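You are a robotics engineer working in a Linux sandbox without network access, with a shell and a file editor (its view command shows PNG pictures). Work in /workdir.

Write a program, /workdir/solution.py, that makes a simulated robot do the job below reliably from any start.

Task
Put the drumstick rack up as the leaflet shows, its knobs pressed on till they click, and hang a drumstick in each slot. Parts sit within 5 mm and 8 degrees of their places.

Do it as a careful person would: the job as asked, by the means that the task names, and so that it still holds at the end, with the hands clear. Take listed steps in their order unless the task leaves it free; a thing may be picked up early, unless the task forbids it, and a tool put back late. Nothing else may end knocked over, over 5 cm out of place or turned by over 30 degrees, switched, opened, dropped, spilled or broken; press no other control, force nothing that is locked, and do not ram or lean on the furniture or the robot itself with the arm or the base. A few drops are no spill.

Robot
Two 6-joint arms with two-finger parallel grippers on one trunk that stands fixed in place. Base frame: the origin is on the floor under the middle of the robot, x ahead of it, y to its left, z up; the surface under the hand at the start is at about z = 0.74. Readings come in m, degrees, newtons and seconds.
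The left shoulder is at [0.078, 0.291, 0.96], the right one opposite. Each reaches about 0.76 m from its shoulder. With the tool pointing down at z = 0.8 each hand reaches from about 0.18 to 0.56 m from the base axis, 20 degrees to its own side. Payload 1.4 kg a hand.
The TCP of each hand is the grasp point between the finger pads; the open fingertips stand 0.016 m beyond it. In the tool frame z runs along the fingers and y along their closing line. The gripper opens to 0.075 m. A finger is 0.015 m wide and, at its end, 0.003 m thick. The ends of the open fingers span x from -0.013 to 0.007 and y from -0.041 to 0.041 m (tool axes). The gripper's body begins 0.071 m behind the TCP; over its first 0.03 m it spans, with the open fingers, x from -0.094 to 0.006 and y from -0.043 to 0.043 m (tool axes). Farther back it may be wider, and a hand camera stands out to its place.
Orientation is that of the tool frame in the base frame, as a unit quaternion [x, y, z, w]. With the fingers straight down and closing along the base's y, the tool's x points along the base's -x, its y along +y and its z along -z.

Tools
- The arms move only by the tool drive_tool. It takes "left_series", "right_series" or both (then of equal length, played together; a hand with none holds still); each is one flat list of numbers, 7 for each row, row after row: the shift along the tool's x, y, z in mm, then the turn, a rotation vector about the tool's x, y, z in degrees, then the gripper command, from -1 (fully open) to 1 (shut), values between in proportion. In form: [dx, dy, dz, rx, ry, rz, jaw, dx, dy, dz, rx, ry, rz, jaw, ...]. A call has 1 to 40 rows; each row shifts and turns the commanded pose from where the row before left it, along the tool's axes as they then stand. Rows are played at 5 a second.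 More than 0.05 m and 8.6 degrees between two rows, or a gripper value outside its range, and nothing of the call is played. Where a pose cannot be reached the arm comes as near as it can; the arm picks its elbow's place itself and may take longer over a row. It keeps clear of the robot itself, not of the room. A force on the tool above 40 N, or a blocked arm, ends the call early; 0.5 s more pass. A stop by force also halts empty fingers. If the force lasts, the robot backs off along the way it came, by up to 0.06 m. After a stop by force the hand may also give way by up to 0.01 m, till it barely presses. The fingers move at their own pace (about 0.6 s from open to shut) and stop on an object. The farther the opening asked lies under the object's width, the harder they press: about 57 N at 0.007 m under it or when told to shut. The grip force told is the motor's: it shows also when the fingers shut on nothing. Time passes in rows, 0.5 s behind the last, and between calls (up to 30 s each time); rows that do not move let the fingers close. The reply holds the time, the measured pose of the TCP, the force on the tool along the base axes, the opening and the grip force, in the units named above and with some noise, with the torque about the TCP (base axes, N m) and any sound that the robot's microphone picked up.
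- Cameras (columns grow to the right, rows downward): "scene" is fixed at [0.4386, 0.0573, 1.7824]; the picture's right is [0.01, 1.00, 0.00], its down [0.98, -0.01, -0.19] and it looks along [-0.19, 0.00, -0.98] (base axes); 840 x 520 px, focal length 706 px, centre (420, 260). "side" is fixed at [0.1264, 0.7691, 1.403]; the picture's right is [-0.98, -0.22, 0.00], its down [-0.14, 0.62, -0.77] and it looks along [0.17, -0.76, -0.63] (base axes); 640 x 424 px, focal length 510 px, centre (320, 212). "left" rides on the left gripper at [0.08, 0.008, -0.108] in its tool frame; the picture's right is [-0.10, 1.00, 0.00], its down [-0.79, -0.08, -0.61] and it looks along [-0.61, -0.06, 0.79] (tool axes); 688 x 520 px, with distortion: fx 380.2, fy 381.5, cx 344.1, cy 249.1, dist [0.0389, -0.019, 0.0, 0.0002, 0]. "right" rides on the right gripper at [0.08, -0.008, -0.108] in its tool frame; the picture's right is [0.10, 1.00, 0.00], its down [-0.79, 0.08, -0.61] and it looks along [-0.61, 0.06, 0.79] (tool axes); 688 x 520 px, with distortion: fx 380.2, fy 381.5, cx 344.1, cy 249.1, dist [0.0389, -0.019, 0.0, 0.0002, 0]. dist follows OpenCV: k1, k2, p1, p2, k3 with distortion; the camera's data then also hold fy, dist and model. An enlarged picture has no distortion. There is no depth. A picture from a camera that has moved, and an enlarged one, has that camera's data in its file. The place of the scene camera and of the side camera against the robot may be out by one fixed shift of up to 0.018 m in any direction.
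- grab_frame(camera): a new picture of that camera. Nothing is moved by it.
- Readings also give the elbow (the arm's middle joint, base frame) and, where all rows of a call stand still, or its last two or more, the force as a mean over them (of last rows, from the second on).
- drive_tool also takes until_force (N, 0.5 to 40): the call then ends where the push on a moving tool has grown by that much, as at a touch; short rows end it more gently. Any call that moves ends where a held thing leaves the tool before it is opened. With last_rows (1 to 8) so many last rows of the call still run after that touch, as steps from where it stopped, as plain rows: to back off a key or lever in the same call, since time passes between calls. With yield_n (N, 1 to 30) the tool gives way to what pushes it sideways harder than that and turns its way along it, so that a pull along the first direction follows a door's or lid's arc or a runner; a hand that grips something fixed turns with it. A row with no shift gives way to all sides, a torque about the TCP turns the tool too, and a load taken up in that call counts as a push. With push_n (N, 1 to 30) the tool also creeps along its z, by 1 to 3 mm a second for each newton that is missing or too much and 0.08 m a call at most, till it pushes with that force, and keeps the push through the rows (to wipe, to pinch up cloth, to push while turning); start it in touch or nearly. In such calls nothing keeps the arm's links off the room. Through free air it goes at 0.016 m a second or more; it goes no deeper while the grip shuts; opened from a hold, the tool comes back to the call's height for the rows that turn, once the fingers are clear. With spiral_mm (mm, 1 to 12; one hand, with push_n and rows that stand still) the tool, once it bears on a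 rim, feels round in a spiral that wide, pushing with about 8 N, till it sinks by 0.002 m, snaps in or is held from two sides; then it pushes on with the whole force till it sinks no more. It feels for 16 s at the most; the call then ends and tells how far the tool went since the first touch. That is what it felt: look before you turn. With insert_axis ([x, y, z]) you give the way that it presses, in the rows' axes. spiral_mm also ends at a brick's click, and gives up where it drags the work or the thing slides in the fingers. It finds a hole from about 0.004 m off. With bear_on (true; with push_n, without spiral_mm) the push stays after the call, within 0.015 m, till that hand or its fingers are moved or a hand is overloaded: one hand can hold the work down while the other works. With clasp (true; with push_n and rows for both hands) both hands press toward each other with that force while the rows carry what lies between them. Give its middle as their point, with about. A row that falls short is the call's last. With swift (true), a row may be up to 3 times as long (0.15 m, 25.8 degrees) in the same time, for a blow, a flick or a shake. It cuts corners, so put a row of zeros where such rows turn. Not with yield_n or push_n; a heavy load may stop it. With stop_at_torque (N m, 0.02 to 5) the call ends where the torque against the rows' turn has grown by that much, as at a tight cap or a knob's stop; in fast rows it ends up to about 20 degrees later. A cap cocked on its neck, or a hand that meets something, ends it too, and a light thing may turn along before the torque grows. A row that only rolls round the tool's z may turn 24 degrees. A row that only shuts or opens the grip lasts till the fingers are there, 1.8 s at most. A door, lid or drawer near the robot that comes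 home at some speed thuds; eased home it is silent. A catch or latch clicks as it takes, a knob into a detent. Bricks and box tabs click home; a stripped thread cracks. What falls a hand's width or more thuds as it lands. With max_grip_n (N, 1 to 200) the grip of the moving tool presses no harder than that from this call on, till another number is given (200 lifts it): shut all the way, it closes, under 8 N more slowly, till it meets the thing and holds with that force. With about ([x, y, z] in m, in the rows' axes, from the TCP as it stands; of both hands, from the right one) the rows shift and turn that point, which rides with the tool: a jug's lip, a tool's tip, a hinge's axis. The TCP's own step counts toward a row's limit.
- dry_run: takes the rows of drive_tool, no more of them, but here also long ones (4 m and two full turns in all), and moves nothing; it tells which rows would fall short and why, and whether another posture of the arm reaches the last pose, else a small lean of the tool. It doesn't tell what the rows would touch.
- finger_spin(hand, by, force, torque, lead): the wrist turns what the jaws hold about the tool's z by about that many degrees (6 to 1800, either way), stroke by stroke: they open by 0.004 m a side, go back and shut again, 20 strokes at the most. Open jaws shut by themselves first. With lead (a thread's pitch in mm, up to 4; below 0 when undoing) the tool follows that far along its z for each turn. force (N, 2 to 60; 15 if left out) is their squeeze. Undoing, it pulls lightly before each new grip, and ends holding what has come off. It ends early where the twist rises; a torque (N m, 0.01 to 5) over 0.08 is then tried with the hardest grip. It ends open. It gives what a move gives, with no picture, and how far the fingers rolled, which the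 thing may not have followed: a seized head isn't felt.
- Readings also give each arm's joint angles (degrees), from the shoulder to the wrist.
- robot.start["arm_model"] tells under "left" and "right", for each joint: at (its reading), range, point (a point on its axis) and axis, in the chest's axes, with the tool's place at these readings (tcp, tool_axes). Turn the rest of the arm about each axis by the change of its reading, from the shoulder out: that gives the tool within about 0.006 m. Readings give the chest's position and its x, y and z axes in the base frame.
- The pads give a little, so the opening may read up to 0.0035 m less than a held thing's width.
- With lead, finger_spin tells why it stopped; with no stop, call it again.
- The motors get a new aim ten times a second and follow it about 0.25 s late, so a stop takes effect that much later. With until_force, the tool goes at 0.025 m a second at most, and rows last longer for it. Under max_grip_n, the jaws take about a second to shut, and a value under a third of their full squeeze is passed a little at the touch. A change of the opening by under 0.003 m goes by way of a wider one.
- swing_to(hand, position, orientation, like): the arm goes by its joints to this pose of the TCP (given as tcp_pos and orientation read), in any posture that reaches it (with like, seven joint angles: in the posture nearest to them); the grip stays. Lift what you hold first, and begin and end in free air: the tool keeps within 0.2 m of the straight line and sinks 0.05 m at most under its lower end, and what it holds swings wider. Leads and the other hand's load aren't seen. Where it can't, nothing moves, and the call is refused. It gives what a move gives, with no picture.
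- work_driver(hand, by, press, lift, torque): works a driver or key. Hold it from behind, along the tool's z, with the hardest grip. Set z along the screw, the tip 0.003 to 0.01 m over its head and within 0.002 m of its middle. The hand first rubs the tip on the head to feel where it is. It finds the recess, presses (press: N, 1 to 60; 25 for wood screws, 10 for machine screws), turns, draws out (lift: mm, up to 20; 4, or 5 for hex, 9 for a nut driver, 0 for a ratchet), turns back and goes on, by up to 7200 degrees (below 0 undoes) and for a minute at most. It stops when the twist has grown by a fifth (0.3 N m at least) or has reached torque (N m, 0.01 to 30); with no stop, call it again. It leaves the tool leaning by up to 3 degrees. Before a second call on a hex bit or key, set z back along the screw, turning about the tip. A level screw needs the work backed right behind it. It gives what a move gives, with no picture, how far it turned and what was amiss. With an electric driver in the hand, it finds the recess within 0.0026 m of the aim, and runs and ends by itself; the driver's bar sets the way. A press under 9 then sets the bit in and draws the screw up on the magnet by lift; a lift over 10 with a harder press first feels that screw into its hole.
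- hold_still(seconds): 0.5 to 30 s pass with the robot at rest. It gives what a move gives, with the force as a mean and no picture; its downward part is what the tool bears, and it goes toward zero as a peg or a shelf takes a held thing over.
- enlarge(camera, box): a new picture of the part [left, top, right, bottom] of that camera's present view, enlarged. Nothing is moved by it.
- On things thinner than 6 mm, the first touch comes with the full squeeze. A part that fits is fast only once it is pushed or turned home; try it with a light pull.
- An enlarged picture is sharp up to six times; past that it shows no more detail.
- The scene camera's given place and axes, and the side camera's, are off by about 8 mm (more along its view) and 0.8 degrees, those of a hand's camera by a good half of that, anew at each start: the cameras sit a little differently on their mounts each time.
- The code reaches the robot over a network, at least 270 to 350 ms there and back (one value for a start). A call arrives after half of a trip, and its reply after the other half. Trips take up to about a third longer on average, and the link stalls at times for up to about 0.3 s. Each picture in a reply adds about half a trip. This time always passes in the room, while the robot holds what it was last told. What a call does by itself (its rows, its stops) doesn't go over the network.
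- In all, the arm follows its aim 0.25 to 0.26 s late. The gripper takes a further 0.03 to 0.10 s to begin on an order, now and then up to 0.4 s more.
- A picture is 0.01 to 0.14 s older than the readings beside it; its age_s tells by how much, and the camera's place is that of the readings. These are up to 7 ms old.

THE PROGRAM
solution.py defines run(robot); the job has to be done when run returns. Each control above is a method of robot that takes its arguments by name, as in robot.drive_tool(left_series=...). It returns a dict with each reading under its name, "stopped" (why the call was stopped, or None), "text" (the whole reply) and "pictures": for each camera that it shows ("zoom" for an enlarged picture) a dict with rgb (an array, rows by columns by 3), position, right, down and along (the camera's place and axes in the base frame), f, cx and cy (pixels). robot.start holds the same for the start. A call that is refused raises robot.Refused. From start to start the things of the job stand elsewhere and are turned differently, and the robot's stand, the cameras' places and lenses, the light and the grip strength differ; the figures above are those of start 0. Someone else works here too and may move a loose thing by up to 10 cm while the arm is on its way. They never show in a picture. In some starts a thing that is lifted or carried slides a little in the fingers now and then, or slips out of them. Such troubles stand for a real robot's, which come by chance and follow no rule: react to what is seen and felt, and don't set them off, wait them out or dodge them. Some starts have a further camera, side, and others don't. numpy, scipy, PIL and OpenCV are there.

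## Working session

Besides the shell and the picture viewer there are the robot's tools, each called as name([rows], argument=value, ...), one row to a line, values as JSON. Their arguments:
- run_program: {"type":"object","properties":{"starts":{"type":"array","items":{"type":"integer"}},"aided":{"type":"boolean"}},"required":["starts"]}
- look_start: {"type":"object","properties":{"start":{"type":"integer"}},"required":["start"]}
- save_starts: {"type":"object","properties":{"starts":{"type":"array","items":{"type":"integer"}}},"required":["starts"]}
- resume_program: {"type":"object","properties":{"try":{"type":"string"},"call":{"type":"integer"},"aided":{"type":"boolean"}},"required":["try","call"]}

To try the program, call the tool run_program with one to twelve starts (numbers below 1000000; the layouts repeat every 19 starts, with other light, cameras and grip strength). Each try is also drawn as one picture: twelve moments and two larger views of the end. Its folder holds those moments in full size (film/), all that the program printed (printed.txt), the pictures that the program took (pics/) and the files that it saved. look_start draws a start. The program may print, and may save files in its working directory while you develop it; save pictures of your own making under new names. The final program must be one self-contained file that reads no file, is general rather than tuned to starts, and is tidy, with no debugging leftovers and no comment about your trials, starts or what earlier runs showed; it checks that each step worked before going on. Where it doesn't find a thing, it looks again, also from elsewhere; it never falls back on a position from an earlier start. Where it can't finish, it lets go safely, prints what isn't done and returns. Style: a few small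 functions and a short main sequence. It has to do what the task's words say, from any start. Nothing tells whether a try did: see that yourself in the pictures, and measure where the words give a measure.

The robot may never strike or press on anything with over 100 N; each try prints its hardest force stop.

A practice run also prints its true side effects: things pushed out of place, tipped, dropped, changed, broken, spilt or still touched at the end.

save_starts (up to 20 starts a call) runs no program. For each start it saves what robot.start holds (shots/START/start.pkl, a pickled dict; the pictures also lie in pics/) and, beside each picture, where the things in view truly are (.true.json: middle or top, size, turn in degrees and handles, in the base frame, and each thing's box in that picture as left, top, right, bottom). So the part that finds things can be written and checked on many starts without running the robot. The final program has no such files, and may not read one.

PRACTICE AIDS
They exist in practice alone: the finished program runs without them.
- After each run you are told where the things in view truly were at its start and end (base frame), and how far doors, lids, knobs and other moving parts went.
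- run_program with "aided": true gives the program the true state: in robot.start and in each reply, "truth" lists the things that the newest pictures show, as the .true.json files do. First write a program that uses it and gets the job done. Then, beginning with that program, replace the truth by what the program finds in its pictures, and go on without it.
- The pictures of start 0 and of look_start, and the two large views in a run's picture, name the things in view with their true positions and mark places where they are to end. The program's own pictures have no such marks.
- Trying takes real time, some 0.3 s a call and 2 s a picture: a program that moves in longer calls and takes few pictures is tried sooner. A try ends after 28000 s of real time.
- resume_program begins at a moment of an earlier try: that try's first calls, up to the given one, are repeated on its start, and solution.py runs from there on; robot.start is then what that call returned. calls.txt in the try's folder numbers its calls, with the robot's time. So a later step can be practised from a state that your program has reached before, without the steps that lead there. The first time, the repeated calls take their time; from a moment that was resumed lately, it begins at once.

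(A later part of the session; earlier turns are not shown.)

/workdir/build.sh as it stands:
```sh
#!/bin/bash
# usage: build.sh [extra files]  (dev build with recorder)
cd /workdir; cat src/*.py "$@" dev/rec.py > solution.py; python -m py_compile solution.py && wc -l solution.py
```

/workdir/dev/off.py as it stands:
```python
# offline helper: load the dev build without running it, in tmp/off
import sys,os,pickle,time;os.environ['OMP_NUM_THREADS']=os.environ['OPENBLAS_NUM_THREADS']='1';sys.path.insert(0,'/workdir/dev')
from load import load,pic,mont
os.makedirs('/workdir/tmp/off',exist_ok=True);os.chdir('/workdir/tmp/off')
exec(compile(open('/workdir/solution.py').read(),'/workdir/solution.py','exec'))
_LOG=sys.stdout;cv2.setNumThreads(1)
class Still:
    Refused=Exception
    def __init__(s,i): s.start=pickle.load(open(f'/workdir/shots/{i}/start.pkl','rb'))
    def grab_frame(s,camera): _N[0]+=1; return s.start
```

```bash
cd /workdir && cat src/50_cell.py src/65_watch.py
```

```text
# ---------------------------------------------------------------- the robot and what it knows

class Cell:
    """The robot, with its estimate of its arms and of the things that it has found."""

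    def __init__(self, robot):
        self.robot, self.belief, self.things, self.fixtures = robot, Belief(), [], []
        self.sounds, self.misses, self.fitted = [], [], set()
        self.left, self.right = self.arms = [Arm(hand, robot.start) for hand in SIDE]
        self.scene = Body("scene", told_pose(robot.start["pictures"]["scene"]))
        self.casts = {name: colour_cast(picture["rgb"]) for name, picture in robot.start["pictures"].items()}
        self.wide = {camera: View(robot.start["pictures"][camera.kind], camera, self.casts[camera.kind])
                     for camera in (self.scene, self.left.camera, self.right.camera)}
        self.level, self.pedestal = Body("level", shift(Z * BOARD_TOP)), Body("pedestal")
        self.belief.track(self.level, (25, 25, 8, 0, 0, 1.5))
        self.belief.track(self.scene, (9, 9, 15, 0.5, 0.5, 0.5))
        for arm in self.arms:
            self.belief.track(arm, ARM_DOUBT)
            for scale in (1.5, 1):
                self.wide[arm.camera].shade([arm])
                align([self.wide[arm.camera]], [arm], scale * np.array([4, 4, 4, 0.2, 0.2, 0.2]), arm.camera)

    def all(self, kind):
        return [thing for thing in self.things if thing.kind == kind]

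    def loose(self, kind):
        return [thing for thing in self.all(kind) if thing.parent is self.level]

    @property
    def board(self):
        return self.all("board")[0]

    @property
    def pan(self):
        return self.all("pan")[0]

    @property
    def rack(self):
        return [self.pan] + [thing for thing in self.things if thing.parent is self.pan]

    @property
    def loads(self):
        return [arm.load for arm in self.arms if arm.load]

    def other(self, arm):
        return self.right if arm is self.left else self.left

    @property
    def limbs(self):
        return [self.pedestal, *self.arms, *self.left.links, *self.right.links]

    def put(self, thing, parent, doubt, pose=None):
        """Notes that a thing now goes with that parent."""
        pose = thing.pose if pose is None else pose
        thing.parent, thing.state = parent, inv(parent.pose) @ pose
        self.belief.track(thing, doubt)

    def lay(self, thing, share=1, pose=None):
        """Notes that a thing lies loose, with that share of the usual doubt."""
        self.put(thing, self.level, share * np.array(LYING_DOUBT[thing.kind]), pose)

    def missed(self, thing):
        """The grasps that have failed where this thing lies."""
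        return [grasp for place, grasp in self.misses if norm(place - thing.middle()) < 15]

    def picture(self, camera, points=None):
        """A new view from a camera, enlarged about the points if they are given."""
        if points is None:
            picture = self.robot.grab_frame(camera=camera.kind)["pictures"][camera.kind]
        else:
            full, pixels = self.wide[camera].size, self.wide[camera].project(points)[0]
            size = full * np.clip(((np.ptp(pixels, axis=0) + 50) / full).max(), 0.2, 0.95)
            corner = np.clip((pixels.min(0) + pixels.max(0) - size) / 2, 0, full - size)
            box = np.int32([*corner, *(corner + size)]).tolist()
            picture = self.robot.enlarge(camera=camera.kind, box=box)["pictures"]["zoom"]
        if camera.parent:
            camera.parent.stand(told_pose(picture) @ inv(camera.parent.told_mount))
        return View(picture, camera, self.casts[camera.kind])

    def study(self, *views, least=0.3, guesses=1):
        """Refines the estimate by fresh views: the large things place the cameras, then the rest follow."""
        large = [thing for thing in self.things if thing.kind in LANDMARKS and thing not in self.loads]
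        shade(views, self.limbs + self.things)
        self.belief.fit(views, large, least, guesses)
        for arm in (arm for arm in self.arms if arm.load):
            self.belief.fit([view for view in views if view.camera is self.other(arm).camera], [arm], 0.45)
        shade(views, self.limbs + self.things)
        for thing in (thing for thing in self.things if thing not in large):
            self.belief.fit(views, [thing], 0.3 if thing in self.loads else 0.42)

    def drive(self, arm, rows, **options):
        """Plays the rows; a stop that was not asked for, or the load's loss, is a setback."""
        before = arm.q
        for first in range(0, len(rows), 40):
            series = [round(float(v), 3) for row in rows[first:first + 40]
                      for v in (*row, 1 - 2 * arm.jaw / FULL_OPENING)]
            reply = self.robot.drive_tool(**{arm.hand + "_series": series}, **options)
            self.sounds += [sound for sound in ("snap", "click") if sound in str(reply.get("heard"))]
            if "pop" in str(reply.get("heard")):
                self.fitted.clear()
            if reply["stopped"]:
                break
        for each in self.arms:
            each.read(reply)
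        keep = np.r_[np.ones(24), np.full(6, np.exp(-norm(arm.q - before) / 40))]
        self.belief.fade(arm, keep, ARM_DOUBT)
        arm.step(keep * arm.state, 0)
        if arm.load and (arm.opening < 3 or "left the tool" in str(reply["stopped"])):
            arm.opening = 0
            raise Setback(f"the {arm.load.kind} slipped out of the fingers")
        if reply["stopped"] and not {"until_force", "push_n"} & set(options):
            raise Setback(reply["stopped"])
        return reply


# ---------------------------------------------------------------- moving

STILL = [np.zeros(6)]
LEVERS = np.array([8, 8, 7, 4.5, 4, 4])
SAFE_GAP = 15
BOARD = (-150, -440, -99), (150, 440, 0)
PEDESTAL = (-80, -433, 795), (162.5, 433, 857)


def box_gap(points, low, high):
    beyond = np.maximum(low - points, points - high)
    return norm(np.maximum(beyond, 0), axis=1) + np.minimum(beyond.max(1), 0)


def segment_gap(points, start, end):
    share = np.clip((points - start) @ (end - start) / norm(end - start) ** 2, 0, 1)
    return norm(points - start - share[:, None] * (end - start), axis=1)


def cloud_tree(bodies):
    return cKDTree(np.vstack([np.zeros(3)] + [body.cloud() for body in bodies]))


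class Room:
    """Judges how clear an arm would be of the things, the leaflet, the table and the robot.

    With alone, the other arm is taken to be parked.
    """

    def __init__(self, cell, arm, ignore=(), alone=False):
        other = cell.other(arm)
        self.arm, self.to_board = arm, inv(cell.board.pose)
        self.things = cloud_tree(t for t in cell.things + cell.fixtures if t not in (cell.board, arm.load, *ignore))
        if alone:
            other = copy.copy(other)
            other.links = [Body(link.kind) for link in other.links]
            other.stand(parked(other))
        self.other = cloud_tree([other, *other.links])
        self.link_clouds = [Body(link.kind).cloud() for link in arm.links[1:]]
        self.carry(arm.opening, arm.load and apply(inv(arm.pose), arm.load.cloud()))

    def carry(self, opening, load=None):
        sight = np.outer(np.linspace(0.15, 1, 12), self.arm.told_mount[:3, 3])
        clouds = [solid.cloud for solid in gripper_solids(round(opening))] + [sight]
        self.cloud = np.vstack(([] if load is None else [load]) + clouds)
        self.fine = len(self.cloud) - sum(map(len, clouds[2:]))
        return self

    def points(self, links):
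        return np.vstack([*map(apply, (links[-1], links[2], links[3]), (self.cloud, *self.link_clouds))])

    def gap(self, q):
        """The least clearance; from its pedestal the robot keeps off by its readings too."""
        if q is None:
            return -np.inf
        links = self.arm.true_links(q)
        points, shoulder, elbow = self.points(links), links[0][:3, 3], links[2][:3, 3]
        hand, (x, _, z) = points[:len(self.cloud)], (local := apply(self.to_board, points)).T
        gaps = np.min([self.things.query(points, distance_upper_bound=40)[0],
                       box_gap(local, *BOARD), z + 14,
                       0.866 * (150 - x) + 0.5 * (z + 8), 300 - x, 670 - z, 740 - np.abs(points[:, 1])], axis=0)
        by_readings = box_gap(self.points(link_poses(self.arm.hand, q)), *PEDESTAL).min()
        return min(gaps[:self.fine].min(), gaps[self.fine:].min() - 4, box_gap(points, *PEDESTAL).min() - 2,
                   max(by_readings - 7, (by_readings - 2) / 3),
                   self.other.query(points[::2], distance_upper_bound=70)[0].min() - 25,
                   segment_gap(hand, shoulder, elbow).min() - 60,
                   segment_gap(hand, shoulder, shoulder - 130 * Z).min() - 65, hand[:, 0].min() - 40)

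    def gap_at(self, tool):
        return self.gap(self.arm.joints(tool))


def joint_steps(start, end, step):
    return np.linspace(start, end, int(norm((end - start) * LEVERS) / step) + 2)[1:]


def route(room, tool, attempts=600):
    """Joint postures that lead to a pose by clear ways, found by growing a tree from each end; or None."""
    start, goal = room.arm.q, room.arm.joints(tool)
    if goal is None:
        return None
    random, margin = np.random.default_rng(len(room.arm.trail)), min(SAFE_GAP, room.gap(start) - 2, room.gap(goal) - 2)

    def clear(a, b):
        return all(room.gap(q) > min(SAFE_GAP, margin + 0.1 * norm((q - [start, goal]) * LEVERS, axis=1).min() - 1)
                   for q in random.permutation(joint_steps(a, b, 14)))

    def shortened(path):
        onward = next(k for k in range(len(path) - 1, 0, -1) if k == 1 or clear(path[0], path[k]))
        return path[:1] + (shortened(path[onward:]) if onward < len(path) - 1 else path[-1:])

    trees, via, trail = ([[start]], [[goal]]), (start + goal) / 2, room.arm.trail[-30:]
    for attempt in range(attempts):
        if room.gap(via) > margin:
            paths = [min(tree, key=lambda path: norm((path[-1] - via) * LEVERS)) for tree in trees]
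            reached = [clear(path[-1], via) for path in paths]
            if all(reached):
                return shortened(paths[0] + [via] + paths[1][::-1])
            for tree, path in itertools.compress(zip(trees, paths), reached):
                tree.append(path + [via])
        via = start + random.random() * (goal - start) + random.normal([0, -12, -4, 0, 0, 0], min(5 + attempt / 4, 30))
        via = trail.pop() if trail and attempt > 40 else np.clip(via, JOINT_LOW + 3, JOINT_HIGH - 3)
    return None


def travel(cell, arm, tool):
    """Takes the tool to a pose on a way that is clear."""
    if not (path := route(Room(cell, arm), tool)):
        raise Setback("no clear way for the arm")
    arm.trail += path
    steps = [q for a, b in itertools.pairwise(path) for q in joint_steps(a, b, 22 if arm.load else 30)]
    cell.drive(arm, arm.rows([link_poses(arm.hand, q)[-1] for q in steps], 1) + STILL)


def approach(cell, arm, tools):
    """Travels to the first of some poses, after the other arm has made room for all of them."""
    room, alone, other = Room(cell, arm), Room(cell, arm, alone=True), cell.other(arm)
    if any(room.gap_at(t) < min(2 * SAFE_GAP, alone.gap_at(t) - 3) for t in tools) or not route(room, tools[0], 150):
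        travel(cell, other, parked(other))
    travel(cell, arm, tools[0])


def glide(cell, arm, tool, pace=0.3, wait=1, **options):
    """Moves the tool straight to a pose nearby."""
    q = arm.joints(tool)
    reading = arm.reading @ inv(arm.pose) @ tool if q is None else link_poses(arm.hand, q)[-1]
    return cell.drive(arm, arm.rows([reading], pace) + STILL * wait, **options)


def settle(cell, arm, tool, within, points=((0, 0, 0),)):
    """Feels its way to a pose till these points of the tool are where they should be."""
    lag = np.zeros(3)
    for tries in range(8):
        miss = apply(tool, points) - apply(arm.pose, points)
        if norm(miss * (1, 1, 0.5), axis=1).max() < within + max(tries - 4, 0) / 2:
            return
        if tries and norm(lag := lag + miss.mean(0)) > 13:
            break
        glide(cell, arm, tool, pace=0.1, wait=2, until_force=14)
    raise Setback("something is in the hand's way")


def set_jaw(cell, arm, opening, **options):
    if opening != arm.jaw or options:
        arm.jaw = opening
        cell.drive(arm, STILL * 2, **options)


def parked(arm):
    """A pose aside, from which the hand's camera overlooks its end of the board."""
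    return tool_pose([280, -430 * SIDE[arm.hand], 1030], 35 * SIDE[arm.hand], 18)




# ---------------------------------------------------------------- looking closely

def watch(cell, arm, target, cost, sweep=(0,)):
    """Takes a hand's camera to a clear view of the target, if it can, by the line of sight that costs least.

    It keeps out of the way of the other arm, which is going to shift by the offsets in sweep.
    """
    room, other = Room(cell, arm).carry(FULL_OPENING), cell.other(arm)
    room.other = cKDTree(np.vstack([room.other.data + offset for offset in sweep]))
    screens = cloud_tree(body for body in [other, *other.links, cell.pedestal, *cell.things]
                         if norm(body.cloud() - target, axis=1).min() > 22)
    options = []
    for view in itertools.product((200, 260, 340, 430), range(-135, 136, 15), range(5, 70, 15), [0], (-0.5, 0, 0.5)):
        tool = arm.looking(target, *view)
        if (q := arm.joints(tool)) is not None and joint_room(q) > 3:
            sight = apply(tool, arm.camera.state[:3, 3]) - target
            options.append((cost(sight) + norm((q - arm.q) * LEVERS) / 8000, q, tool, sight))
    usable = (tool for _, q, tool, sight in sorted(options, key=lambda option: option[0])
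              if (screens.query(np.linspace(target, target + sight, 50))[0] > np.linspace(4, 25, 50)).all()
              and room.gap(q) > 18)
    for tool in itertools.islice(usable, 0, 60, 3):
        if route(room, tool, 150):
            arm.jaw = FULL_OPENING
            log("watch", arm.hand, "from", apply(tool, arm.camera.state[:3, 3]) - target)
            travel(cell, arm, tool)
            return True
    return False


def around(points, margin):
    return (np.reshape(points, (-1, 1, 3)) + margin * np.r_[np.eye(3), -np.eye(3)]).reshape(-1, 3)


def doubt_after(doubt, weights, sight):
    """What is left of a doubt about a point after a look along this line of sight."""
    left = inv(inv(doubt) + (np.eye(3) - np.outer(unit(sight), unit(sight))) * (1000 / norm(sight)) ** 2)
    return np.sqrt(np.diag(left) @ weights / weights.max())


def sight_in(cell, arm, seat, tolerances, sweep):
    """Has the other hand look from several sides till the held thing's place over its seat is known that well."""
    helper, weights = cell.other(arm), 1 / np.square(tolerances)
    for _ in range(3):
        doubts = [(point, cell.belief.between(arm.load, seat.base(cell), point))
                  for point in apply(seat.pose(cell), FITTINGS[seat.kind].mouths)]
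        point, doubt = max(doubts, key=lambda entry: np.diag(entry[1]) @ weights)
        log("doubt", seat.kind, np.sqrt(np.diag(doubt)))
        cost = functools.partial(doubt_after, doubt, weights)
        if np.diag(doubt) @ weights < 1 or not watch(cell, helper, point, cost, sweep):
            break
        views = [*map(cell.picture, (arm.camera, helper.camera)), cell.picture(helper.camera, around(point + 10 * Z, 40))]
        confirm(cell, arm.load, *views)
        follow(cell, cell.pan, views)
        expect(cell, *cell.rack)


def lies(thing):
    """The poses that a loose thing could have where it is, each with a handicap."""
    yield thing.pose, 0
    if thing.kind == "post":
        yield thing.pose @ POST_FLIP, 0.01
    for rest, yaws in RESTS["knob"] * (thing.kind == "knob"):
        yield from ((shift(thing.middle() - 10 * Z) @ turn(Z * yaw) @ rest, 0.04) for yaw in yaws)


def examine(cell, thing):
    """Looks closely at a loose thing, from above and from the side, to see just how it lies."""
    arm, slant = cell.left if thing.middle()[1] > 0 else cell.right, 72 if thing.kind == "knob" else 50
    watch(cell, arm, thing.middle(),
          lambda sight: abs(angle(sight, Z) - slant) / 40 + norm(sight) / 1000 + abs(unit(sight) @ thing.axis) / 3)
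    cell.study(cell.picture(arm.camera))
    top, side = (cell.picture(camera, around(thing.cloud(), 20)) for camera in (cell.scene, arm.camera))
    trials = []
    for pose, handicap in lies(thing):
        views = [view.frozen(cell.limbs + [other for other in cell.things if other is not thing]) for view in (top, side)]
        body, belief = Body(thing.kind, pose), Belief()
        belief.track(body, LYING_DOUBT[thing.kind])
        belief.track(views[0].camera, (1.5, 1.5, 0, 0, 0, 0))
        belief.fit(views, [body])
        trials.append((belief.match(body) - handicap, body))
    _, best = max(trials, key=lambda trial: trial[0])
    log("lies", thing.kind, [(round(m, 2), round(angle(b.axis, Z)), round(heading(b.axis))) for m, b in trials[:2] + sorted(trials[2:], key=lambda t: -t[0])[:3]], best.point() - thing.point())
    if norm(best.point() - thing.point()) > 2.5:
        cell.lay(thing, 0.3, best.pose)
    cell.study(top)
    confirm(cell, thing, side)
```

```bash
cd /workdir && cat src/60_find.py
```

```text
# ---------------------------------------------------------------- the rack

# How a part goes on the rack: the height of its seat over the underside of what bears it; its way
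# to the seat; the points where it enters and how well these must be known; how closely it sits.
Fitting = collections.namedtuple("Fitting", "height way mouths tolerance doubt")
PIN_LENGTH = POST_LENGTH - POST_SHOULDER
FITTINGS = {
    "post": Fitting(SOCKET_FLOOR, np.outer((54, 39, 32.5, 24, 9), Z), [(0, 0, SOCKET_TOP - SOCKET_FLOOR)],
                    0.6, (0.3, 0.3, 0.3, 0.3, 0.3, 0)),
    "bar": Fitting(SOCKET_FLOOR + POST_SHOULDER, np.outer((50, 31, 23.5, 13, 1), Z),
                   [(0, y, PIN_LENGTH) for y in POST_Y], 0.7, (1.2, 1.2, 0.4, 0.15, 0.5, 0.4)),
    "knob": Fitting(POST_SHOULDER + BAR_THICK, np.outer((36, 20, 13.5, 4), Z), [(0, 0, PIN_LENGTH - BAR_THICK)],
                    0.6, (0.7, 0.7, 1.2, 0.5, 0.5, 0)),
    "drumstick": Fitting(BAR_THICK + 6, [(-64, 0, 12), (-44, 0, 7), (-32, 0, 7), (-12, 0, 7), (1, 0, 4)],
                         [(-10, 0, 0)], 1.0, (3, 1.5, 0.7, 1.5, 2.5, 3)),
}
SPINS = {"post": range(0, 360, 5), "bar": [0], "knob": range(0, 360, 10), "drumstick": [0, 180]}


class Seat(collections.namedtuple("Seat", "name kind y below", defaults=[None])):
    """A place on the rack for a thing of one kind, y along the pan or the thing in the seat below."""

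    def base(self, cell):
        return self.below.occupant(cell) if self.below else next(iter(cell.all("pan")), None)

    def pose(self, cell):
        return self.base(cell).pose @ shift([0, self.y, FITTINGS[self.kind].height])

    def ways(self, cell):
        way = self.pose(cell) @ [shift(place) for place in FITTINGS[self.kind].way]
        return [way @ turn(Z * spin) for spin in SPINS[self.kind]]

    def misfit(self, cell, thing, offset=0):
        """How far a thing is from the seat, at the points where it enters."""
        points = np.array(FITTINGS[self.kind].mouths) * Y
        return norm(apply(inv(self.pose(cell)) @ thing.pose, points) - points - offset, axis=1).max()

    def occupant(self, cell):
        things = cell.rack if self.base(cell) else []
        return next((t for t in things if t.kind == self.kind and self.misfit(cell, t) < 26), None)

    def done(self, cell):
        thing = self.occupant(cell)
        return thing and self.misfit(cell, thing) < 4.5 and (thing in cell.fitted or self.kind != "knob")


POSTS = [Seat(f"{side} post", "post", y) for side, y in zip(SIDE, POST_Y)]
BAR = Seat("bar", "bar", 0)
KNOBS = [Seat(f"{side} knob", "knob", 0, post) for side, post in zip(SIDE, POSTS)]
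SLOTS = [Seat(f"drumstick {k} from the right", "drumstick", y, BAR) for k, y in enumerate(SLOT_Y, 1)]
SEATS = [*POSTS, BAR, *KNOBS, *SLOTS]


# ---------------------------------------------------------------- finding things

COUNTS = {"board": 1, "pan": 1, "tray": 1, "bar": 1, "post": 2, "knob": 2, "drumstick": 5}
LANDMARKS = ("board", "bar", "pan", "tray")
# For each kind: the ways it can rest on the board, each with the headings to try.
RESTS = {
    "board": [(np.eye(4), range(-21, 22, 3))],
    "pan": [(np.eye(4), range(-40, 41, 4))],
    "tray": [(np.eye(4), range(-40, 41, 5))],
    "bar": [(shift(Z * 6), range(0, 360, 4))],
    "post": [(frame(Z * 12, X, Y) @ shift(-Z * 80), range(0, 360, 5))],
    "knob": [(np.eye(4), [0]), (frame(Z * 11, X, Y) @ shift(-Z * 10), range(0, 360, 20)),
             (frame(Z * KNOB_HEIGHT, -Z, Y), [0])],
    "drumstick": [(frame(Z * 21, X - 0.07 * Z, Y) @ shift(Z * 54), range(0, 360, 8))],
}
LYING_DOUBT = {**dict.fromkeys(LANDMARKS, (8, 8, 0.2, 0.03, 0.03, 3)), "bar": (6, 6, 6, 2, 4, 3),
               "post": (6, 6, 7, 3, 3, 3), "knob": (5, 5, 1.5, 0.5, 0.5, 10), "drumstick": (6, 6, 4, 4, 4, 5)}
ASTRAY_DOUBT = {"post": (1, 1, 10, 1, 1, 0), "bar": (6, 6, 10, 3, 3, 2), "knob": (10, 10, 6, 2, 2, 0),
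                "drumstick": (10, 4, 3, 4, 6, 15)}
GRIP_DOUBT = {**dict.fromkeys(FITTINGS, (2, 0.4, 2, 1, 5, 1)), "knob": (1.5, 0.3, 1.5, 0.5, 0.8, 0.5)}
POST_FLIP = frame(Z * POST_LENGTH, -Z, Y)
# Where a hand looks, to its side of the board's middle; from how far; its yaw, pitch and roll.
VIEWPOINTS = ((200, 430, 5, 12, 0), (60, 330, 45, 35, 10), (220, 300, -35, 3, 0), (100, 270, 10, 25, 45))


def leeway(cell, thing):
    """What moves when a thing strays from where it is thought to be, and about how far."""
    if thing in cell.loads:
        return thing.parent, 2.5 * np.array(GRIP_DOUBT[thing.kind])
    if thing.parent is cell.level:
        return thing, np.array(LYING_DOUBT[thing.kind])
    return thing, 2.5 * np.array(FITTINGS[thing.kind].doubt)


def follow(cell, thing, views):
    """Notes it if the views show a thing clearly better some way off."""
    bodies, (mover, doubt) = cell.rack if thing is cell.pan else [thing], leeway(cell, thing)
    shade(views, cell.limbs + [other for other in cell.things if other is not thing])
    before, near, far = mover.state, align(views, bodies, 0 * doubt, mover), align(views, bodies, doubt, mover)
    log("strayed?", thing.kind, round(near, 2), round(far, 2), twist_between(before, mover.state), "YES" * bool(far > max(near + 0.12, 0.5)))
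    if far > max(near + 0.12, 0.5):
        cell.belief.track(mover, doubt / 2)
        cell.belief.fit(views, bodies)
    else:
        mover.state = before


def expect(cell, *things):
    if cell.belief.match(*things, benefit=1) < 0.36:
        raise Setback(f"the {things[0].kind} is not where it should be")


def confirm(cell, thing, *views):
    """Studies the views; it is a setback if they show that the thing is not about where it was."""
    cell.study(*views)
    follow(cell, thing, views)
    expect(cell, thing)


def lookalikes(cell, kind):
    """The known edges, seen from above, that could be taken for a thing of this kind."""
    return cKDTree(cloud_tree(cell.things * (kind == "post")).data[:, :2])


def candidates(cell, views, kind, margin):
    """Likely poses of a loose thing, up to margin beside the board, each with a handicap."""
    corners = np.array([(0, -800), (760, 800)]) if kind == "board" or not cell.all("board") else cell.board.cloud()[:, :2]
    area = corners.min(0) - margin, corners.max(0) + margin
    for rank, (rest, yaws) in enumerate(RESTS[kind]):
        spots = spot(views, kind, shift(Z * cell.level.point()) @ rest, yaws, area, lookalikes(cell, kind))[:COUNTS[kind] + 3]
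        for pose, score in spots:
            yield pose, 0.15 * (rank > 0) + (spots[0][1] - score) * (kind in LANDMARKS)
            if kind == "post":
                yield pose @ POST_FLIP, 0


def oddity(cell, views, thing):
    """What speaks against a small thing lying there: its colour, its height or its place."""
    if thing.kind in LANDMARKS:
        return 0
    (inside, outside), cloud = colouring(views, thing), apply(inv(cell.board.pose), thing.cloud())
    beside = box_gap(cloud * (1, 1, 0), *BOARD).mean() > 0
    mistaken = np.mean(lookalikes(cell, thing.kind).query(thing.cloud()[:, :2])[0] < 8)
    return 0.1 * beside + 0.5 * mistaken + 0.25 * (ramp(inside - outside, 0.4, 0.15) + ramp(inside, 0.6, 0.35)
                                                   + ramp(abs(cloud[:, 2].min() - 5 + 14 * beside), 10, 20))


def sightings(cell, views, kind, margin):
    """Things of a kind that the views may show, loose or on the rack: their score, body and seat."""
    for pose, handicap in candidates(cell, views, kind, margin):
        thing = Body(kind, pose)
        yield align(views, [thing], LYING_DOUBT[kind]) - handicap - oddity(cell, views, thing), thing, None
    for seat in (seat for seat in SEATS if seat.kind == kind and seat.base(cell)):
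        for doubt, handicap in ((2.5 * np.array(FITTINGS[kind].doubt), 0.05), (ASTRAY_DOUBT[kind], 0.15)):
            thing = Body(kind, seat.pose(cell))
            yield align(views, [thing], doubt) - handicap, thing, seat


def standing(cell, views, thing):
    """The score of a known thing; it has a head start, most of all on the rack."""
    match = align(views, [Body(thing.kind, thing.pose)], leeway(cell, thing)[1] / 10, benefit=0.6)
    return match + (0.15 - oddity(cell, views, thing) if thing.parent is cell.level else 0.25)


def overlap(thing, other):
    return (norm(thing.middle() - other.middle()) < 21
            or np.mean(cloud_tree([other]).query(thing.cloud())[0] < 5) > 0.3)


def search_kind(cell, views, kind, margin):
    """Decides anew where the things of a kind are; the wider the margin, the less it takes."""
    known = [thing for thing in cell.all(kind) if thing not in cell.loads]
    cell.things = [thing for thing in cell.things if thing not in known]
    shade(views, cell.things)
    found = [(standing(cell, views, thing), thing, None) for thing in known] + [*sightings(cell, views, kind, margin)]
    log(kind, [(round(float(m), 2), *t.point().round().astype(int).tolist(), "K" * (t in known) + "S" * bool(s)) for m, t, s in sorted(found, key=lambda entry: -entry[0])][:2*COUNTS[kind]+3])
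    for score, thing, seat in sorted(found, key=lambda entry: 0.1 * len(cell.missed(entry[1])) - entry[0]):
        apart = not any(overlap(thing, other) for other in cell.all(kind))
        if score > 0.55 - margin / 1500 and apart and len(cell.all(kind)) < COUNTS[kind]:
            cell.things.append(thing)
            if seat:
                cell.put(thing, cell.pan, FITTINGS[kind].doubt)
            elif thing not in known:
                cell.lay(thing, 1 if kind in LANDMARKS else 0.5)
    if kind in ("board", "pan") and not cell.all(kind):
        cell.things += known
    for thing in (thing for thing in cell.things if thing.parent in known):
        thing.parent = cell.pan


def search(cell, views, kinds, margin=10):
    """Looks for the things of these kinds in frozen views, up to margin beside the board."""
    for view in views:
        view.shade(cell.things)
        align([view], [t for t in cell.things if t not in cell.loads], (4, 4, 4, 0.5, 0.5, 0.5), view.camera)
    for kind in (kind for kind in kinds if kind != "post" or not BAR.done(cell)):
        search_kind(cell, views, kind, margin)


def overview(cell, number):
    """Frozen views of the board from one of the pairs of viewpoints, by the hands that are free."""
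    aside, distance, yaw, pitch, roll = VIEWPOINTS[number]
    views = []
    for arm in (arm for arm in cell.arms if not arm.load):
        s = SIDE[arm.hand]
        room = Room(cell, arm).carry(FULL_OPENING)
        tools = (arm.looking(cell.board.point(x, -s * aside), distance, s * yaw, pitch, s * roll) for x in range(0, 90, 15))
        for tool in itertools.islice((tool for tool in tools if room.gap_at(tool) > 2 * SAFE_GAP), 1):
            arm.jaw = FULL_OPENING
            travel(cell, arm, tool)
            views += snapshots(cell, arm.camera)
    return views


def snapshots(cell, *cameras):
    """Studies a wide view from each camera; returns those, frozen, whose camera's place is known."""
    views = [cell.picture(camera) for camera in cameras]
    for view in views:
        cell.study(view, least=0.5, guesses=12)
    return [view.frozen(cell.limbs) for view in views
            if any(np.trace(cell.belief.between(view.camera, thing, thing.point())) < 200 for thing in cell.things)]


def first_look(cell, attempt):
    """Finds the large things, each attempt from other places; returns the views if they show board and pan."""
    cell.drive(cell.left, STILL)
    for arm in cell.arms:
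        glide(cell, arm, nudged(parked(arm), attempt * np.r_[20, 0, 25, 0, 0, -12 * SIDE[arm.hand]]), pace=0.7)
    views = [cell.picture(cell.scene).frozen(cell.limbs)]
    cell.things += [Body("board", pose) for pose, _ in candidates(cell, views, "board", 0)][:1]
    for kind in ("bar", "pan"):
        search_kind(cell, views, kind, 50 + 80 * attempt)
    cell.things = cell.all("bar") + cell.all("pan")
    views = snapshots(cell, *cell.wide)
    search(cell, views[1:] or views, LANDMARKS, 10 + 80 * attempt)
    return views if cell.all("board") and cell.all("pan") else []


def all_found(cell):
    return len(cell.things) == sum(COUNTS.values())


def survey(cell, views):
    """Finds the small things, and learns the arms' errors by looking in several postures."""
    for number in range(len(VIEWPOINTS)):
        with contextlib.suppress(Setback):
            views += overview(cell, number)
        if not all_found(cell):
            search(cell, views, COUNTS)
    cell.fixtures = [Body(thing.kind + " holder", thing.pose) for thing in cell.all("post") + cell.all("bar")]


def look_again(cell):
    """Takes stock of all things, from more places and farther around while any is missing."""
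    for arm in sorted(cell.arms, key=lambda arm: bool(arm.load)):
        travel(cell, arm, parked(arm))
    views = snapshots(cell, cell.scene)
    for number in range(len(VIEWPOINTS)):
        views += overview(cell, number)
        search(cell, views, COUNTS, margin=10 + 70 * number)
        if all_found(cell):
            break
```

```bash
cd /workdir && cat src/70_handle.py src/80_build.py
```

```text
# ---------------------------------------------------------------- picking up and putting down

# The place on the thing and its width there, how much wider the fingers open, the hand's turn
# relative to the thing as it lies, how far toward the fingertips the place lies, and, if the
# thing is to swing down in a light grip as it is lifted, the hand's pitch when it hangs.
Grasp = collections.namedtuple("Grasp", "place width spare yaw pitch depth hang", defaults=[0])
Choice = collections.namedtuple("Choice", "ease arm thing grasp", defaults=[0, None, None, None])

PITCHES = (-38, -30, -24, -20, -17, -14, -11, -8, -5, 0, 6, 12, 20, 28, 37, 46)
GRASP_RANGES = {
    "post": [(np.outer((80, 90, 70, 99, 60), Z), [12], [16], (0, 180), PITCHES, (8.5, 12.5))],
    "bar": [([(-11, 26.5, 4.5), (-11, -26.5, 4.5)], [35], [13], (0, 180), PITCHES, (8, 13.5)),
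            ([(0, 26.5, 4.5), (0, -26.5, 4.5)], [48], (13, 8), (90, -90), PITCHES, (9, 13.5))],
    "knob": [([Z * 11], [22], [14], range(0, 360, 15), PITCHES, [9])],
    "drumstick": [([Z], [24], [9], (0, 180), PITCHES, [8], (15, 25, 35))],
}
LIFT, HOIST = shift(Z * 45), shift(Z * 145)
LIGHT_GRIP, FULL_GRIP = 5, 200
# How far off its way a thing may lean, and how it is tilted when it is put down.
LEANS = {"drumstick": (0, 7, -7, 14, -14)}
LANDINGS = {"drumstick": shift(-Z * 90) @ turn(-Y * 35) @ shift(Z * 90)}


def upright(thing):
    return abs(thing.axis[2]) > 0.7


def liking(grasp):
    return (1 - abs(grasp.pitch) / 200) * (1 - grasp.hang / 400) * 8 / grasp.depth * (1 if grasp.spare > 8 else 0.6)


def grasps(thing):
    """The grasps that suit a thing as it lies, the best liked first."""
    options = [Grasp(*values) for ranges in GRASP_RANGES[thing.kind] for values in itertools.product(*ranges)]
    options = [g._replace(hang=0) for g in options] if upright(thing) else [g for g in options if g.yaw % 180 == 0]
    return sorted(options, key=liking, reverse=True)


def grasp_pose(thing, grasp):
    _, across, up = thing.pose[:3, :3].T
    if not upright(thing):
        across, up = np.cross(Z, up), Z - up[2] * up * (not grasp.hang)
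    return (frame(thing.point(*grasp.place), up * np.sign(up[2]), across)
            @ tool_pose(0, grasp.yaw, grasp.pitch) @ shift(-Z * grasp.depth))


def above(thing, grasp, height=45):
    """The tool's pose on its way down to a grasp; near the pedestal that way slants."""
    return shift(height * (Z + X * ramp(thing.middle()[0], 205, 185) / 2)) @ grasp_pose(thing, grasp)


def withdrawn(tool):
    return shift(Z * 20) @ tool @ shift(-Z * 28)


def lifted(thing, grasp):
    """The tool's pose once the thing has been picked up, and that pose as seen from the thing."""
    if not grasp.hang:
        return above(thing, grasp), inv(thing.pose) @ grasp_pose(thing, grasp)
    return (HOIST @ grasp_pose(thing, grasp._replace(pitch=grasp.hang)),
            tool_pose(grasp.place, 0, grasp.hang) @ shift(-Z * grasp.depth))


def ease(room, tools, least):
    """How comfortably the tool can take all these poses; zero if no more than the least asked."""
    postures, worst = [], 14
    for tool in tools:
        postures.append(room.arm.joints(tool))
        if postures[-1] is None or (worst := min(worst, joint_room(postures[-1]))) <= least:
            return 0
    for q in postures[::-1]:
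        if (worst := min(worst, 3 * room.gap(q))) <= least:
            return 0
    return worst


def best_way(room, ways, hold, least=0):
    """The easiest of some ways of the held thing, with its ease; the fingers have to open level."""
    best = 0, None
    for way in (way for way in ways if abs(way[-1, 2] @ hold[:, 1]) < 0.3):
        tools = [*way @ hold, withdrawn(way[-1] @ hold)]
        best = max(best, (ease(room, tools, max(best[0], least)), way), key=lambda entry: entry[0])
    return best


def choose_grasp(cell, things, ways, least=1.5):
    """The easiest choice for picking one of the things up and taking it along one of the ways.

    It is the better if it leaves the thing room to turn a little in the fingers.
    """
    best = Choice()
    for thing, arm in itertools.product(things, cell.arms):
        room, missed = Room(cell, arm, [thing], alone=True), cell.missed(thing)
        for grasp in grasps(thing):
            tool, (raised, hold) = grasp_pose(thing, grasp), lifted(thing, grasp)
            luck = np.prod([0.5 if (old.yaw, old.depth) == (grasp.yaw, grasp.depth) else 0.8 for old in missed])
            needed = max(best.ease / luck, least) / liking(grasp)
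            room.carry(grasp.width + (-4 if grasp.hang else grasp.spare))
            if picking := ease(room, [*between(raised, tool, 5 if grasp.hang else 2), above(thing, grasp), tool], needed):
                if placing := best_way(room, ways, hold, needed)[0]:
                    turned = min(best_way(room, ways, hold @ turn(Y * slip))[0] for slip in (-5, 5))
                    score = (min(picking, placing) + min(picking, placing, turned)) / 2 * liking(grasp) * luck
                    best = max(best, Choice(score, arm, thing, grasp), key=lambda choice: choice.ease)
    log("grasp", best[0], best[1] and (best[1].hand, best[2].kind, best[2].point()), best[3] and tuple(best[3]))
    return best


def check_load(cell, arm, *cameras):
    """Looks at the held thing, which may have slid in the fingers."""
    confirm(cell, arm.load, *(cell.picture(camera) for camera in (arm.camera, *cameras)))


def take_hold(cell, arm, thing, grasp):
    """Grips a thing, looking at it on the way in."""
    cell.misses.append((thing.middle(), grasp))
    arm.jaw, arm.grasp = grasp.width + grasp.spare, grasp
    approach(cell, arm, [above(thing, grasp), grasp_pose(thing, grasp), lifted(thing, grasp)[0]])
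    for height, within in ((27, 5), (0, 1)):
        confirm(cell, thing, cell.picture(arm.camera))
        if Room(cell, arm, [thing]).gap_at(grasp_pose(thing, grasp)) < -4:
            raise Setback(f"the {thing.kind} has got out of the hand's reach")
        settle(cell, arm, above(thing, grasp, height), within)
    log("at grasp", twist_between(arm.pose, grasp_pose(thing, grasp)), arm.force)
    set_jaw(cell, arm, 0, max_grip_n=LIGHT_GRIP if grasp.hang else FULL_GRIP)
    log("opening", arm.opening, arm.force)
    if not -5 < arm.opening - grasp.width < 2.5:
        raise Setback(f"the fingers missed the {thing.kind}")
    cell.misses.pop()
    arm.load = thing
    cell.put(arm.grip, arm, GRIP_DOUBT[thing.kind], arm.pose @ shift(Z * grasp.depth))
    cell.put(thing, arm.grip, np.zeros(6), arm.pose @ inv(lifted(thing, grasp)[1]))


def pick(cell, arm, thing, grasp):
    """Grips and lifts a thing; one that swings down is gripped firmly as soon as it hangs free."""
    rise, floor = inv(grasp_pose(thing, grasp)) @ lifted(thing, grasp)[0], thing.cloud()[:, 2].min()
    take_hold(cell, arm, thing, grasp)
    raised = arm.pose @ rise
    if grasp.hang:
        lowest = apply(raised @ inv(arm.pose), thing.cloud())[:, 2].min()
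        glide(cell, arm, shift(Z * (floor + 5 - lowest)) @ raised, pace=0.2, wait=2)
        set_jaw(cell, arm, 0, max_grip_n=FULL_GRIP)
    glide(cell, arm, raised, pace=0.2, wait=2)
    check_load(cell, arm)


def holding(arm, pose):
    """The tool's pose at which the held thing has this pose."""
    return pose @ inv(arm.load.pose) @ arm.pose


def way_for_load(cell, arm, ways):
    """The easiest of the ways for the thing as it is held, or None."""
    room, hold = Room(cell, arm, alone=True).carry(arm.grasp.width + arm.grasp.spare), holding(arm, np.eye(4))
    found = (best_way(room, [way @ turn(Y * lean) for way in ways], hold)[1] for lean in LEANS.get(arm.load.kind, [0]))
    return next((way for way in found if way is not None), None)


def carry_to(cell, arm, ways):
    """Brings the held thing to the beginning of one of the ways, and returns that way."""
    for _ in range(3):
        if (way := way_for_load(cell, arm, ways)) is None:
            raise Setback(f"the {arm.load.kind} cannot be brought to its place in this grip")
        approach(cell, arm, holding(arm, way))
        cell.belief.track(arm.grip, GRIP_DOUBT[arm.load.kind])
        before = arm.grip.state
        check_load(cell, arm)
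        if norm(twist_between(before, arm.grip.state)) < 5:
            break
    return way


def let_go(cell, arm):
    arm.load = None
    set_jaw(cell, arm, arm.grasp.width + arm.grasp.spare)
    glide(cell, arm, withdrawn(arm.pose), pace=0.2)


def free_places(cell, thing, near):
    """Poses in which a thing could rest clear of all else, those near a point first."""
    kind, places, jitter = thing.kind, [], np.random.default_rng(0)
    others = cKDTree(cloud_tree(t for t in [*cell.things, *cell.fixtures, cell.pedestal] if t is not thing).data[:, :2])
    spots = apply(cell.board.pose, list(itertools.product(range(-100, 101, 25), range(-375, 376, 30), [0])))
    spots = spots[(np.abs(apply(inv(cell.pan.pose), spots)[:, :2]) > (60, 172)).any(1)]
    for (rest, yaws), point in itertools.product(RESTS[kind][:2], spots):
        for yaw in range(0, 360, 45) if len(yaws) > 1 else yaws:
            cloud = Body(kind, pose := shift(point) @ turn(Z * yaw) @ rest).cloud()
            if (gap := min(others.query(cloud[::7, :2], distance_upper_bound=25)[0].min(), 25)) > 10:
                cost = norm(point - near) - 300 * pose[2, 2] - 20 * gap + jitter.normal(0, 50)
                places.append((cost, shift(Z * (point[2] - cloud[:, 2].min())) @ pose))
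    return [pose for _, pose in sorted(places, key=lambda place: place[0])]


def ways_down(kind, place):
    way = np.array([LIFT @ place, shift(Z * 2) @ place]) @ LANDINGS.get(kind, np.eye(4))
    return [way @ turn(Z * spin) for spin in SPINS[kind]]


def put_down(cell, arm, places):
    thing = arm.load
    way = carry_to(cell, arm, [way for place in places for way in ways_down(thing.kind, place)])
    with contextlib.suppress(Setback):
        settle(cell, arm, holding(arm, way[-1]), 2)
    cell.lay(thing)
    let_go(cell, arm)


def relay(cell, thing, ways):
    """Moves a thing to where it is easily picked up for these ways; tells whether that was possible."""
    cell.things.remove(thing)
    for place in free_places(cell, thing, ways[0][0][:3, 3] * (0.7, 0.3, 1))[:40]:
        choice = choose_grasp(cell, [thing], ways_down(thing.kind, place), 3)
        if choice.arm and choose_grasp(cell, [Body(thing.kind, place)], ways, 4).arm:
            cell.things.append(thing)
            pick(cell, *choice[1:])
            put_down(cell, choice.arm, [place])
            return True
    cell.things.append(thing)
    return False


def fetch(cell, kind, ways):
    """Picks up a loose thing of this kind, so that it can go along one of the ways; returns the arm."""
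    if not cell.loose(kind):
        raise Setback(f"no loose {kind} is to be seen")
    thing, *others = cell.loose(kind)
    thing = others and choose_grasp(cell, cell.loose(kind), ways).thing or thing
    examine(cell, thing)
    choice = choose_grasp(cell, [thing], ways)
    if choice.ease < 4 * 0.5 ** len(cell.missed(thing)) and relay(cell, thing, ways):
        examine(cell, thing)
        choice = choose_grasp(cell, [thing], ways)
    if not choice.arm:
        cell.misses.append((thing.middle(), grasps(thing)[0]))
        raise Setback(f"no {kind} can be reached")
    pick(cell, *choice[1:])
    return choice.arm


# ---------------------------------------------------------------- putting the rack up

def line_up(cell, arm, seat):
    """Carries the held thing to the mouth of its seat; returns its whole way, seen from the seat."""
    tolerance, origin = FITTINGS[seat.kind].tolerance, seat.pose(cell)
    way = inv(origin) @ carry_to(cell, arm, seat.ways(cell))
    sweep = apply(origin, way[:, :3, 3]) - apply(origin, way[0, :3, 3])
    sight_in(cell, arm, seat, tolerance * np.r_[1.1, 1.1, 2], sweep)
    guide(cell, arm, seat, way[1], 1.5)
    check_load(cell, arm, cell.other(arm).camera)
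    sight_in(cell, arm, seat, (1.5, 1.5, 3), sweep)
    guide(cell, arm, seat, way[2], 1.3 * tolerance)
    return way


def guide(cell, arm, seat, pose, within):
    """Feels the held thing's way to a pose as seen from its seat."""
    points = apply(inv(holding(arm, np.eye(4))), np.array(FITTINGS[seat.kind].mouths) * Y)
    try: #DEV
     settle(cell, arm, holding(arm, seat.pose(cell) @ pose), within, points)
    finally: log("guide", pose[:3, 3], twist_between(seat.pose(cell) @ pose, arm.load.pose), "F", arm.force) #DEV


def press_home(cell, arm):
    """Presses the held knob down, till it clicks or as hard as is safe, and eases off again."""
    for _ in range(6):
        if cell.sounds or arm.force[2] > 25:
            break
        glide(cell, arm, shift(-Z * 3.5) @ arm.pose, pace=0.05, wait=2)
        log("press", arm.force)
    if arm.force[2] > 8:
        glide(cell, arm, shift(Z * arm.force[2] / 4) @ arm.pose, pace=0.1)


def put_in(cell, arm, seat, way):
    """Moves the held thing into its seat; if it does not go in, it is drawn back unless it clicks on."""
    cell.sounds.clear()
    try:
        for pose in way[3:]:
            guide(cell, arm, seat, pose, 2)
        if seat.kind == "knob":
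            return press_home(cell, arm)
        check_load(cell, arm, cell.other(arm).camera)
        expect(cell, cell.pan)
        log("misfit", seat.misfit(cell, arm.load, way[-1][:3, 3]), seat.misfit(cell, arm.load), cell.belief.match(cell.pan, benefit=1))
        if seat.misfit(cell, arm.load, way[-1][:3, 3]) > 8:
            raise Setback(f"the {seat.name} did not go into its place")
    except Setback:
        for pose in way[2::-1]:
            if arm.opening > 3 and not cell.sounds:
                guide(cell, arm, seat, pose, 4)
        if not cell.sounds:
            raise
        guide(cell, arm, seat, way[-1], 3)


def release(cell, arm, seat):
    """Lets go of the thing in its seat, and looks whether it stays there."""
    thing = arm.load
    cell.belief.fade(cell.pan, 0.995, LYING_DOUBT["pan"])
    for part in cell.rack[1:]:
        cell.belief.fade(part, 0.8, FITTINGS[part.kind].doubt)
    cell.put(thing, cell.pan, FITTINGS[seat.kind].doubt, seat.pose(cell))
    let_go(cell, arm)
    if cell.sounds:
        cell.fitted.add(thing)
    confirm(cell, thing, *(cell.picture(each.camera) for each in cell.arms))
    log("INSTALLED", seat.name, seat.misfit(cell, thing), twist_between(seat.pose(cell), thing.pose))


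def set_right(cell, seat, thing):
    """Grips a thing that is nearly in its seat and moves it there; a knob beside its pin is picked up.

    A knob that sits right and makes no sound when it is pressed again has clicked before.
    """
    beside = seat.kind == "knob" and norm((thing.point() - seat.pose(cell)[:3, 3])[:2]) > 5
    _, arm, _, grasp = choose_grasp(cell, [thing], [way if beside else way[-1:] for way in seat.ways(cell)], 0)
    if not arm:
        raise Setback(f"the {seat.name} cannot be set right")
    if beside:
        return pick(cell, arm, thing, grasp)
    take_hold(cell, arm, thing, grasp)
    way = inv(seat.pose(cell)) @ min(seat.ways(cell), key=lambda way: norm(way[-1] - thing.pose))
    way[3:] = way[-1]
    put_in(cell, arm, seat, way)
    release(cell, arm, seat)
    cell.fitted.add(thing)


def install(cell, seat):
    if not cell.loads and seat.occupant(cell):
        set_right(cell, seat, seat.occupant(cell))
    if not seat.occupant(cell):
        arm = next((arm for arm in cell.arms if arm.load), None) or fetch(cell, seat.kind, seat.ways(cell))
        put_in(cell, arm, seat, line_up(cell, arm, seat))
        release(cell, arm, seat)
    if not seat.done(cell):
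        raise Setback(f"the {seat.name} is not home yet")


def back_off(cell):
    """Notes what has slipped away, opens fingers that hold nothing, and lifts the hands clear."""
    for arm in cell.arms:
        if arm.load and arm.opening < 3:
            cell.things.remove(arm.load)
            arm.load = None
        if not arm.load and not arm.jaw:
            set_jaw(cell, arm, min(arm.opening + arm.grasp.spare, FULL_OPENING))
        if Room(cell, arm).gap(arm.q) < SAFE_GAP:
            glide(cell, arm, LIFT @ arm.pose, pace=0.2, until_force=15)


def empty_hands(cell):
    for arm in (arm for arm in cell.arms if arm.load):
        put_down(cell, arm, free_places(cell, arm.load, arm.point())[:150])


def open_seats(cell):
    return [seat for seat in SEATS if not seat.done(cell)]


def recover(cell, afresh):
    """Gets the hands clear, looks at everything anew, and puts down what cannot go on as it is held."""
    back_off(cell)
    for arm in cell.arms:
        cell.belief.fade(arm, 0.99, ARM_DOUBT)
    for thing in (thing for kind in LYING_DOUBT if kind != "board" for thing in cell.loose(kind)):
        cell.belief.fade(thing, 0.96, LYING_DOUBT[thing.kind])
    look_again(cell)
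    for arm, seat in itertools.product((arm for arm in cell.arms if arm.load), open_seats(cell)[:1]):
        if afresh or seat.kind != arm.load.kind or seat.occupant(cell) or way_for_load(cell, arm, seat.ways(cell)) is None:
            empty_hands(cell)


def assemble(cell):
    """Works through the seats in the leaflet's order, looking anew after each setback and at the end."""
    setbacks, unsure = collections.Counter(), False
    while unsure or open_seats(cell):
        seat = next(iter(open_seats(cell)), None)
        try:
            if unsure:
                recover(cell, afresh=setbacks[seat] % 4 == 3)
            else:
                save(cell) #DEV
                install(cell, seat)
            unsure = not unsure and not open_seats(cell)
        except (Setback, cell.robot.Refused) as setback:
            print("Setback:", setback)
            log("SETBACK", setback)
            setbacks[seat], unsure = setbacks[seat] + 1, True
            if setbacks[seat] > 6:
                return


def withdraw(cell):
    """Leaves the hands empty and clear."""
    for step in (back_off, empty_hands):
        with contextlib.suppress(Setback):
            step(cell)
    for arm in cell.arms:
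        with contextlib.suppress(Setback):
            if arm.load:
                drop = arm.load.cloud()[:, 2].min() - cell.level.point()[2]
                glide(cell, arm, shift(-Z * drop) @ arm.pose, until_force=8)
                cell.lay(arm.load)
                let_go(cell, arm)
            travel(cell, arm, parked(arm))


def run(robot):
    if cell := restore(robot): return assemble(cell), withdraw(cell), print(open_seats(cell)) #DEV
    for attempt in range(3):
        cell = Cell(robot)
        if views := first_look(cell, attempt):
            survey(cell, views)
            assemble(cell)
            withdraw(cell)
            break
    for seat in open_seats(cell):
        print(f"Not done: the {seat.name}")
```

```bash
cd /workdir && ./build.sh && (DROP=2,7 timeout 560 python dev/mock.py 0 > tmp/m0.txt 2>&1 & DROP=4 timeout 560 python dev/mock.py 1 > tmp/m1.txt 2>&1; wait); tail -n 25 tmp/m0.txt tmp/m1.txt | cut -c1-200; grep -E "SETB|INST|lies" tmp/off/log0.txt tmp/off/log1.txt | cut -c1-220
```

```text
1847 solution.py
==> tmp/m0.txt <==

==> tmp/m1.txt <==
tmp/off/log0.txt:[28 63s] lies post [(0.93, 90, 0), (0.75, 90, 180)] [-0.32  0.82  0.79]
tmp/off/log0.txt:[59 130s] INSTALLED left post 0.04151993331578041 [-0.04 -0.   -0.01  0.    0.01  0.  ]
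tmp/off/log0.txt:[64 139s] lies post [(0.95, 90, 0), (0.72, 90, 180)] [-0.12 -0.39  0.36]
tmp/off/log0.txt:[71 156s] SETBACK the post slipped out of the fingers
tmp/off/log0.txt:[84 187s] lies post [(0.93, 90, 173), (0.78, 90, -7)] [ 0.59  0.55 -0.6 ]
tmp/off/log0.txt:[110 238s] INSTALLED right post 0.038728909798932176 [ 0.01  0.04  0.01 -0.02  0.   -0.  ]
tmp/off/log0.txt:[115 243s] lies bar [(0.89, 0, -177)] [-0.01 -0.   -0.02]
tmp/off/log0.txt:[140 308s] SETBACK the pan is not where it should be
tmp/off/log0.txt:[164 363s] INSTALLED bar 0.24034045979907326 [ 0.13  0.11 -0.04  0.01 -0.13  0.03]
tmp/off/log1.txt:[28 62s] lies post [(0.95, 90, 0), (0.79, 90, -180)] [-0.3   0.94  0.88]
tmp/off/log1.txt:[59 128s] INSTALLED left post 0.033476152007976906 [-0.03 -0.    0.01  0.03  0.04  0.  ]
tmp/off/log1.txt:[64 137s] lies post [(0.93, 90, 0), (0.72, 90, -180)] [-0.22 -0.25  0.31]
tmp/off/log1.txt:[90 191s] INSTALLED right post 0.008241210282984067 [-0.   -0.01  0.   -0.03  0.07  0.  ]
tmp/off/log1.txt:[95 197s] lies bar [(0.86, 0, 165)] [-0.12 -0.2   0.28]
tmp/off/log1.txt:[122 257s] INSTALLED bar 0.36810627509707367 [ 0.14 -0.05 -0.01  0.04 -0.29 -0.08]
tmp/off/log1.txt:[127 266s] lies knob [(0.95, 0, -32), (0.91, 0, -59), (0.69, 180, 123), (0.57, 90, -52), (0.56, 90, -45)] [ 0.03 -0.02  0.02]
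tmp/off/log1.txt:[135 292s] SETBACK the knob slipped out of the fingers
tmp/off/log1.txt:[149 326s] lies knob [(0.75, 0, 112), (0.71, 0, 105), (0.91, 180, 126), (0.58, 90, -62), (0.58, 90, 117)] [ 0.52 -1.07 19.06]
tmp/off/log1.txt:[149 326s] SETBACK no knob can be reached
tmp/off/log1.txt:[161 360s] lies knob [(0.95, 0, -11), (0.91, 0, -13), (0.71, 180, 111), (0.59, 90, -91), (0.56, 90, 84)] [-0.06  0.06 -0.01]
tmp/off/log1.txt:[187 424s] INSTALLED left knob 0.05887796893096823 [ 0.03  0.05 -0.01 -0.01  0.02 -0.  ]
tmp/off/log1.txt:[192 435s] lies knob [(0.96, 180, 123), (0.71, 0, 100), (0.92, 180, 139), (0.58, 90, -61), (0.57, 90, 113)] [0.01 0.05 0.03]
tmp/off/log1.txt:[192 435s] SETBACK no knob can be reached
tmp/off/log1.txt:[204 468s] lies knob [(0.96, 180, 122), (0.71, 0, 104), (0.92, 180, 136), (0.59, 90, -61), (0.58, 90, 118)] [-0.07  0.07 -0.03]
tmp/off/log1.txt:[204 468s] SETBACK no knob can be reached
tmp/off/log1.txt:[216 501s] lies knob [(0.96, 180, 121), (0.71, 0, 106), (0.92, 180, 119), (0.59, 90, -62), (0.59, 90, 113)] [-0.08  0.13 -0.04]
```

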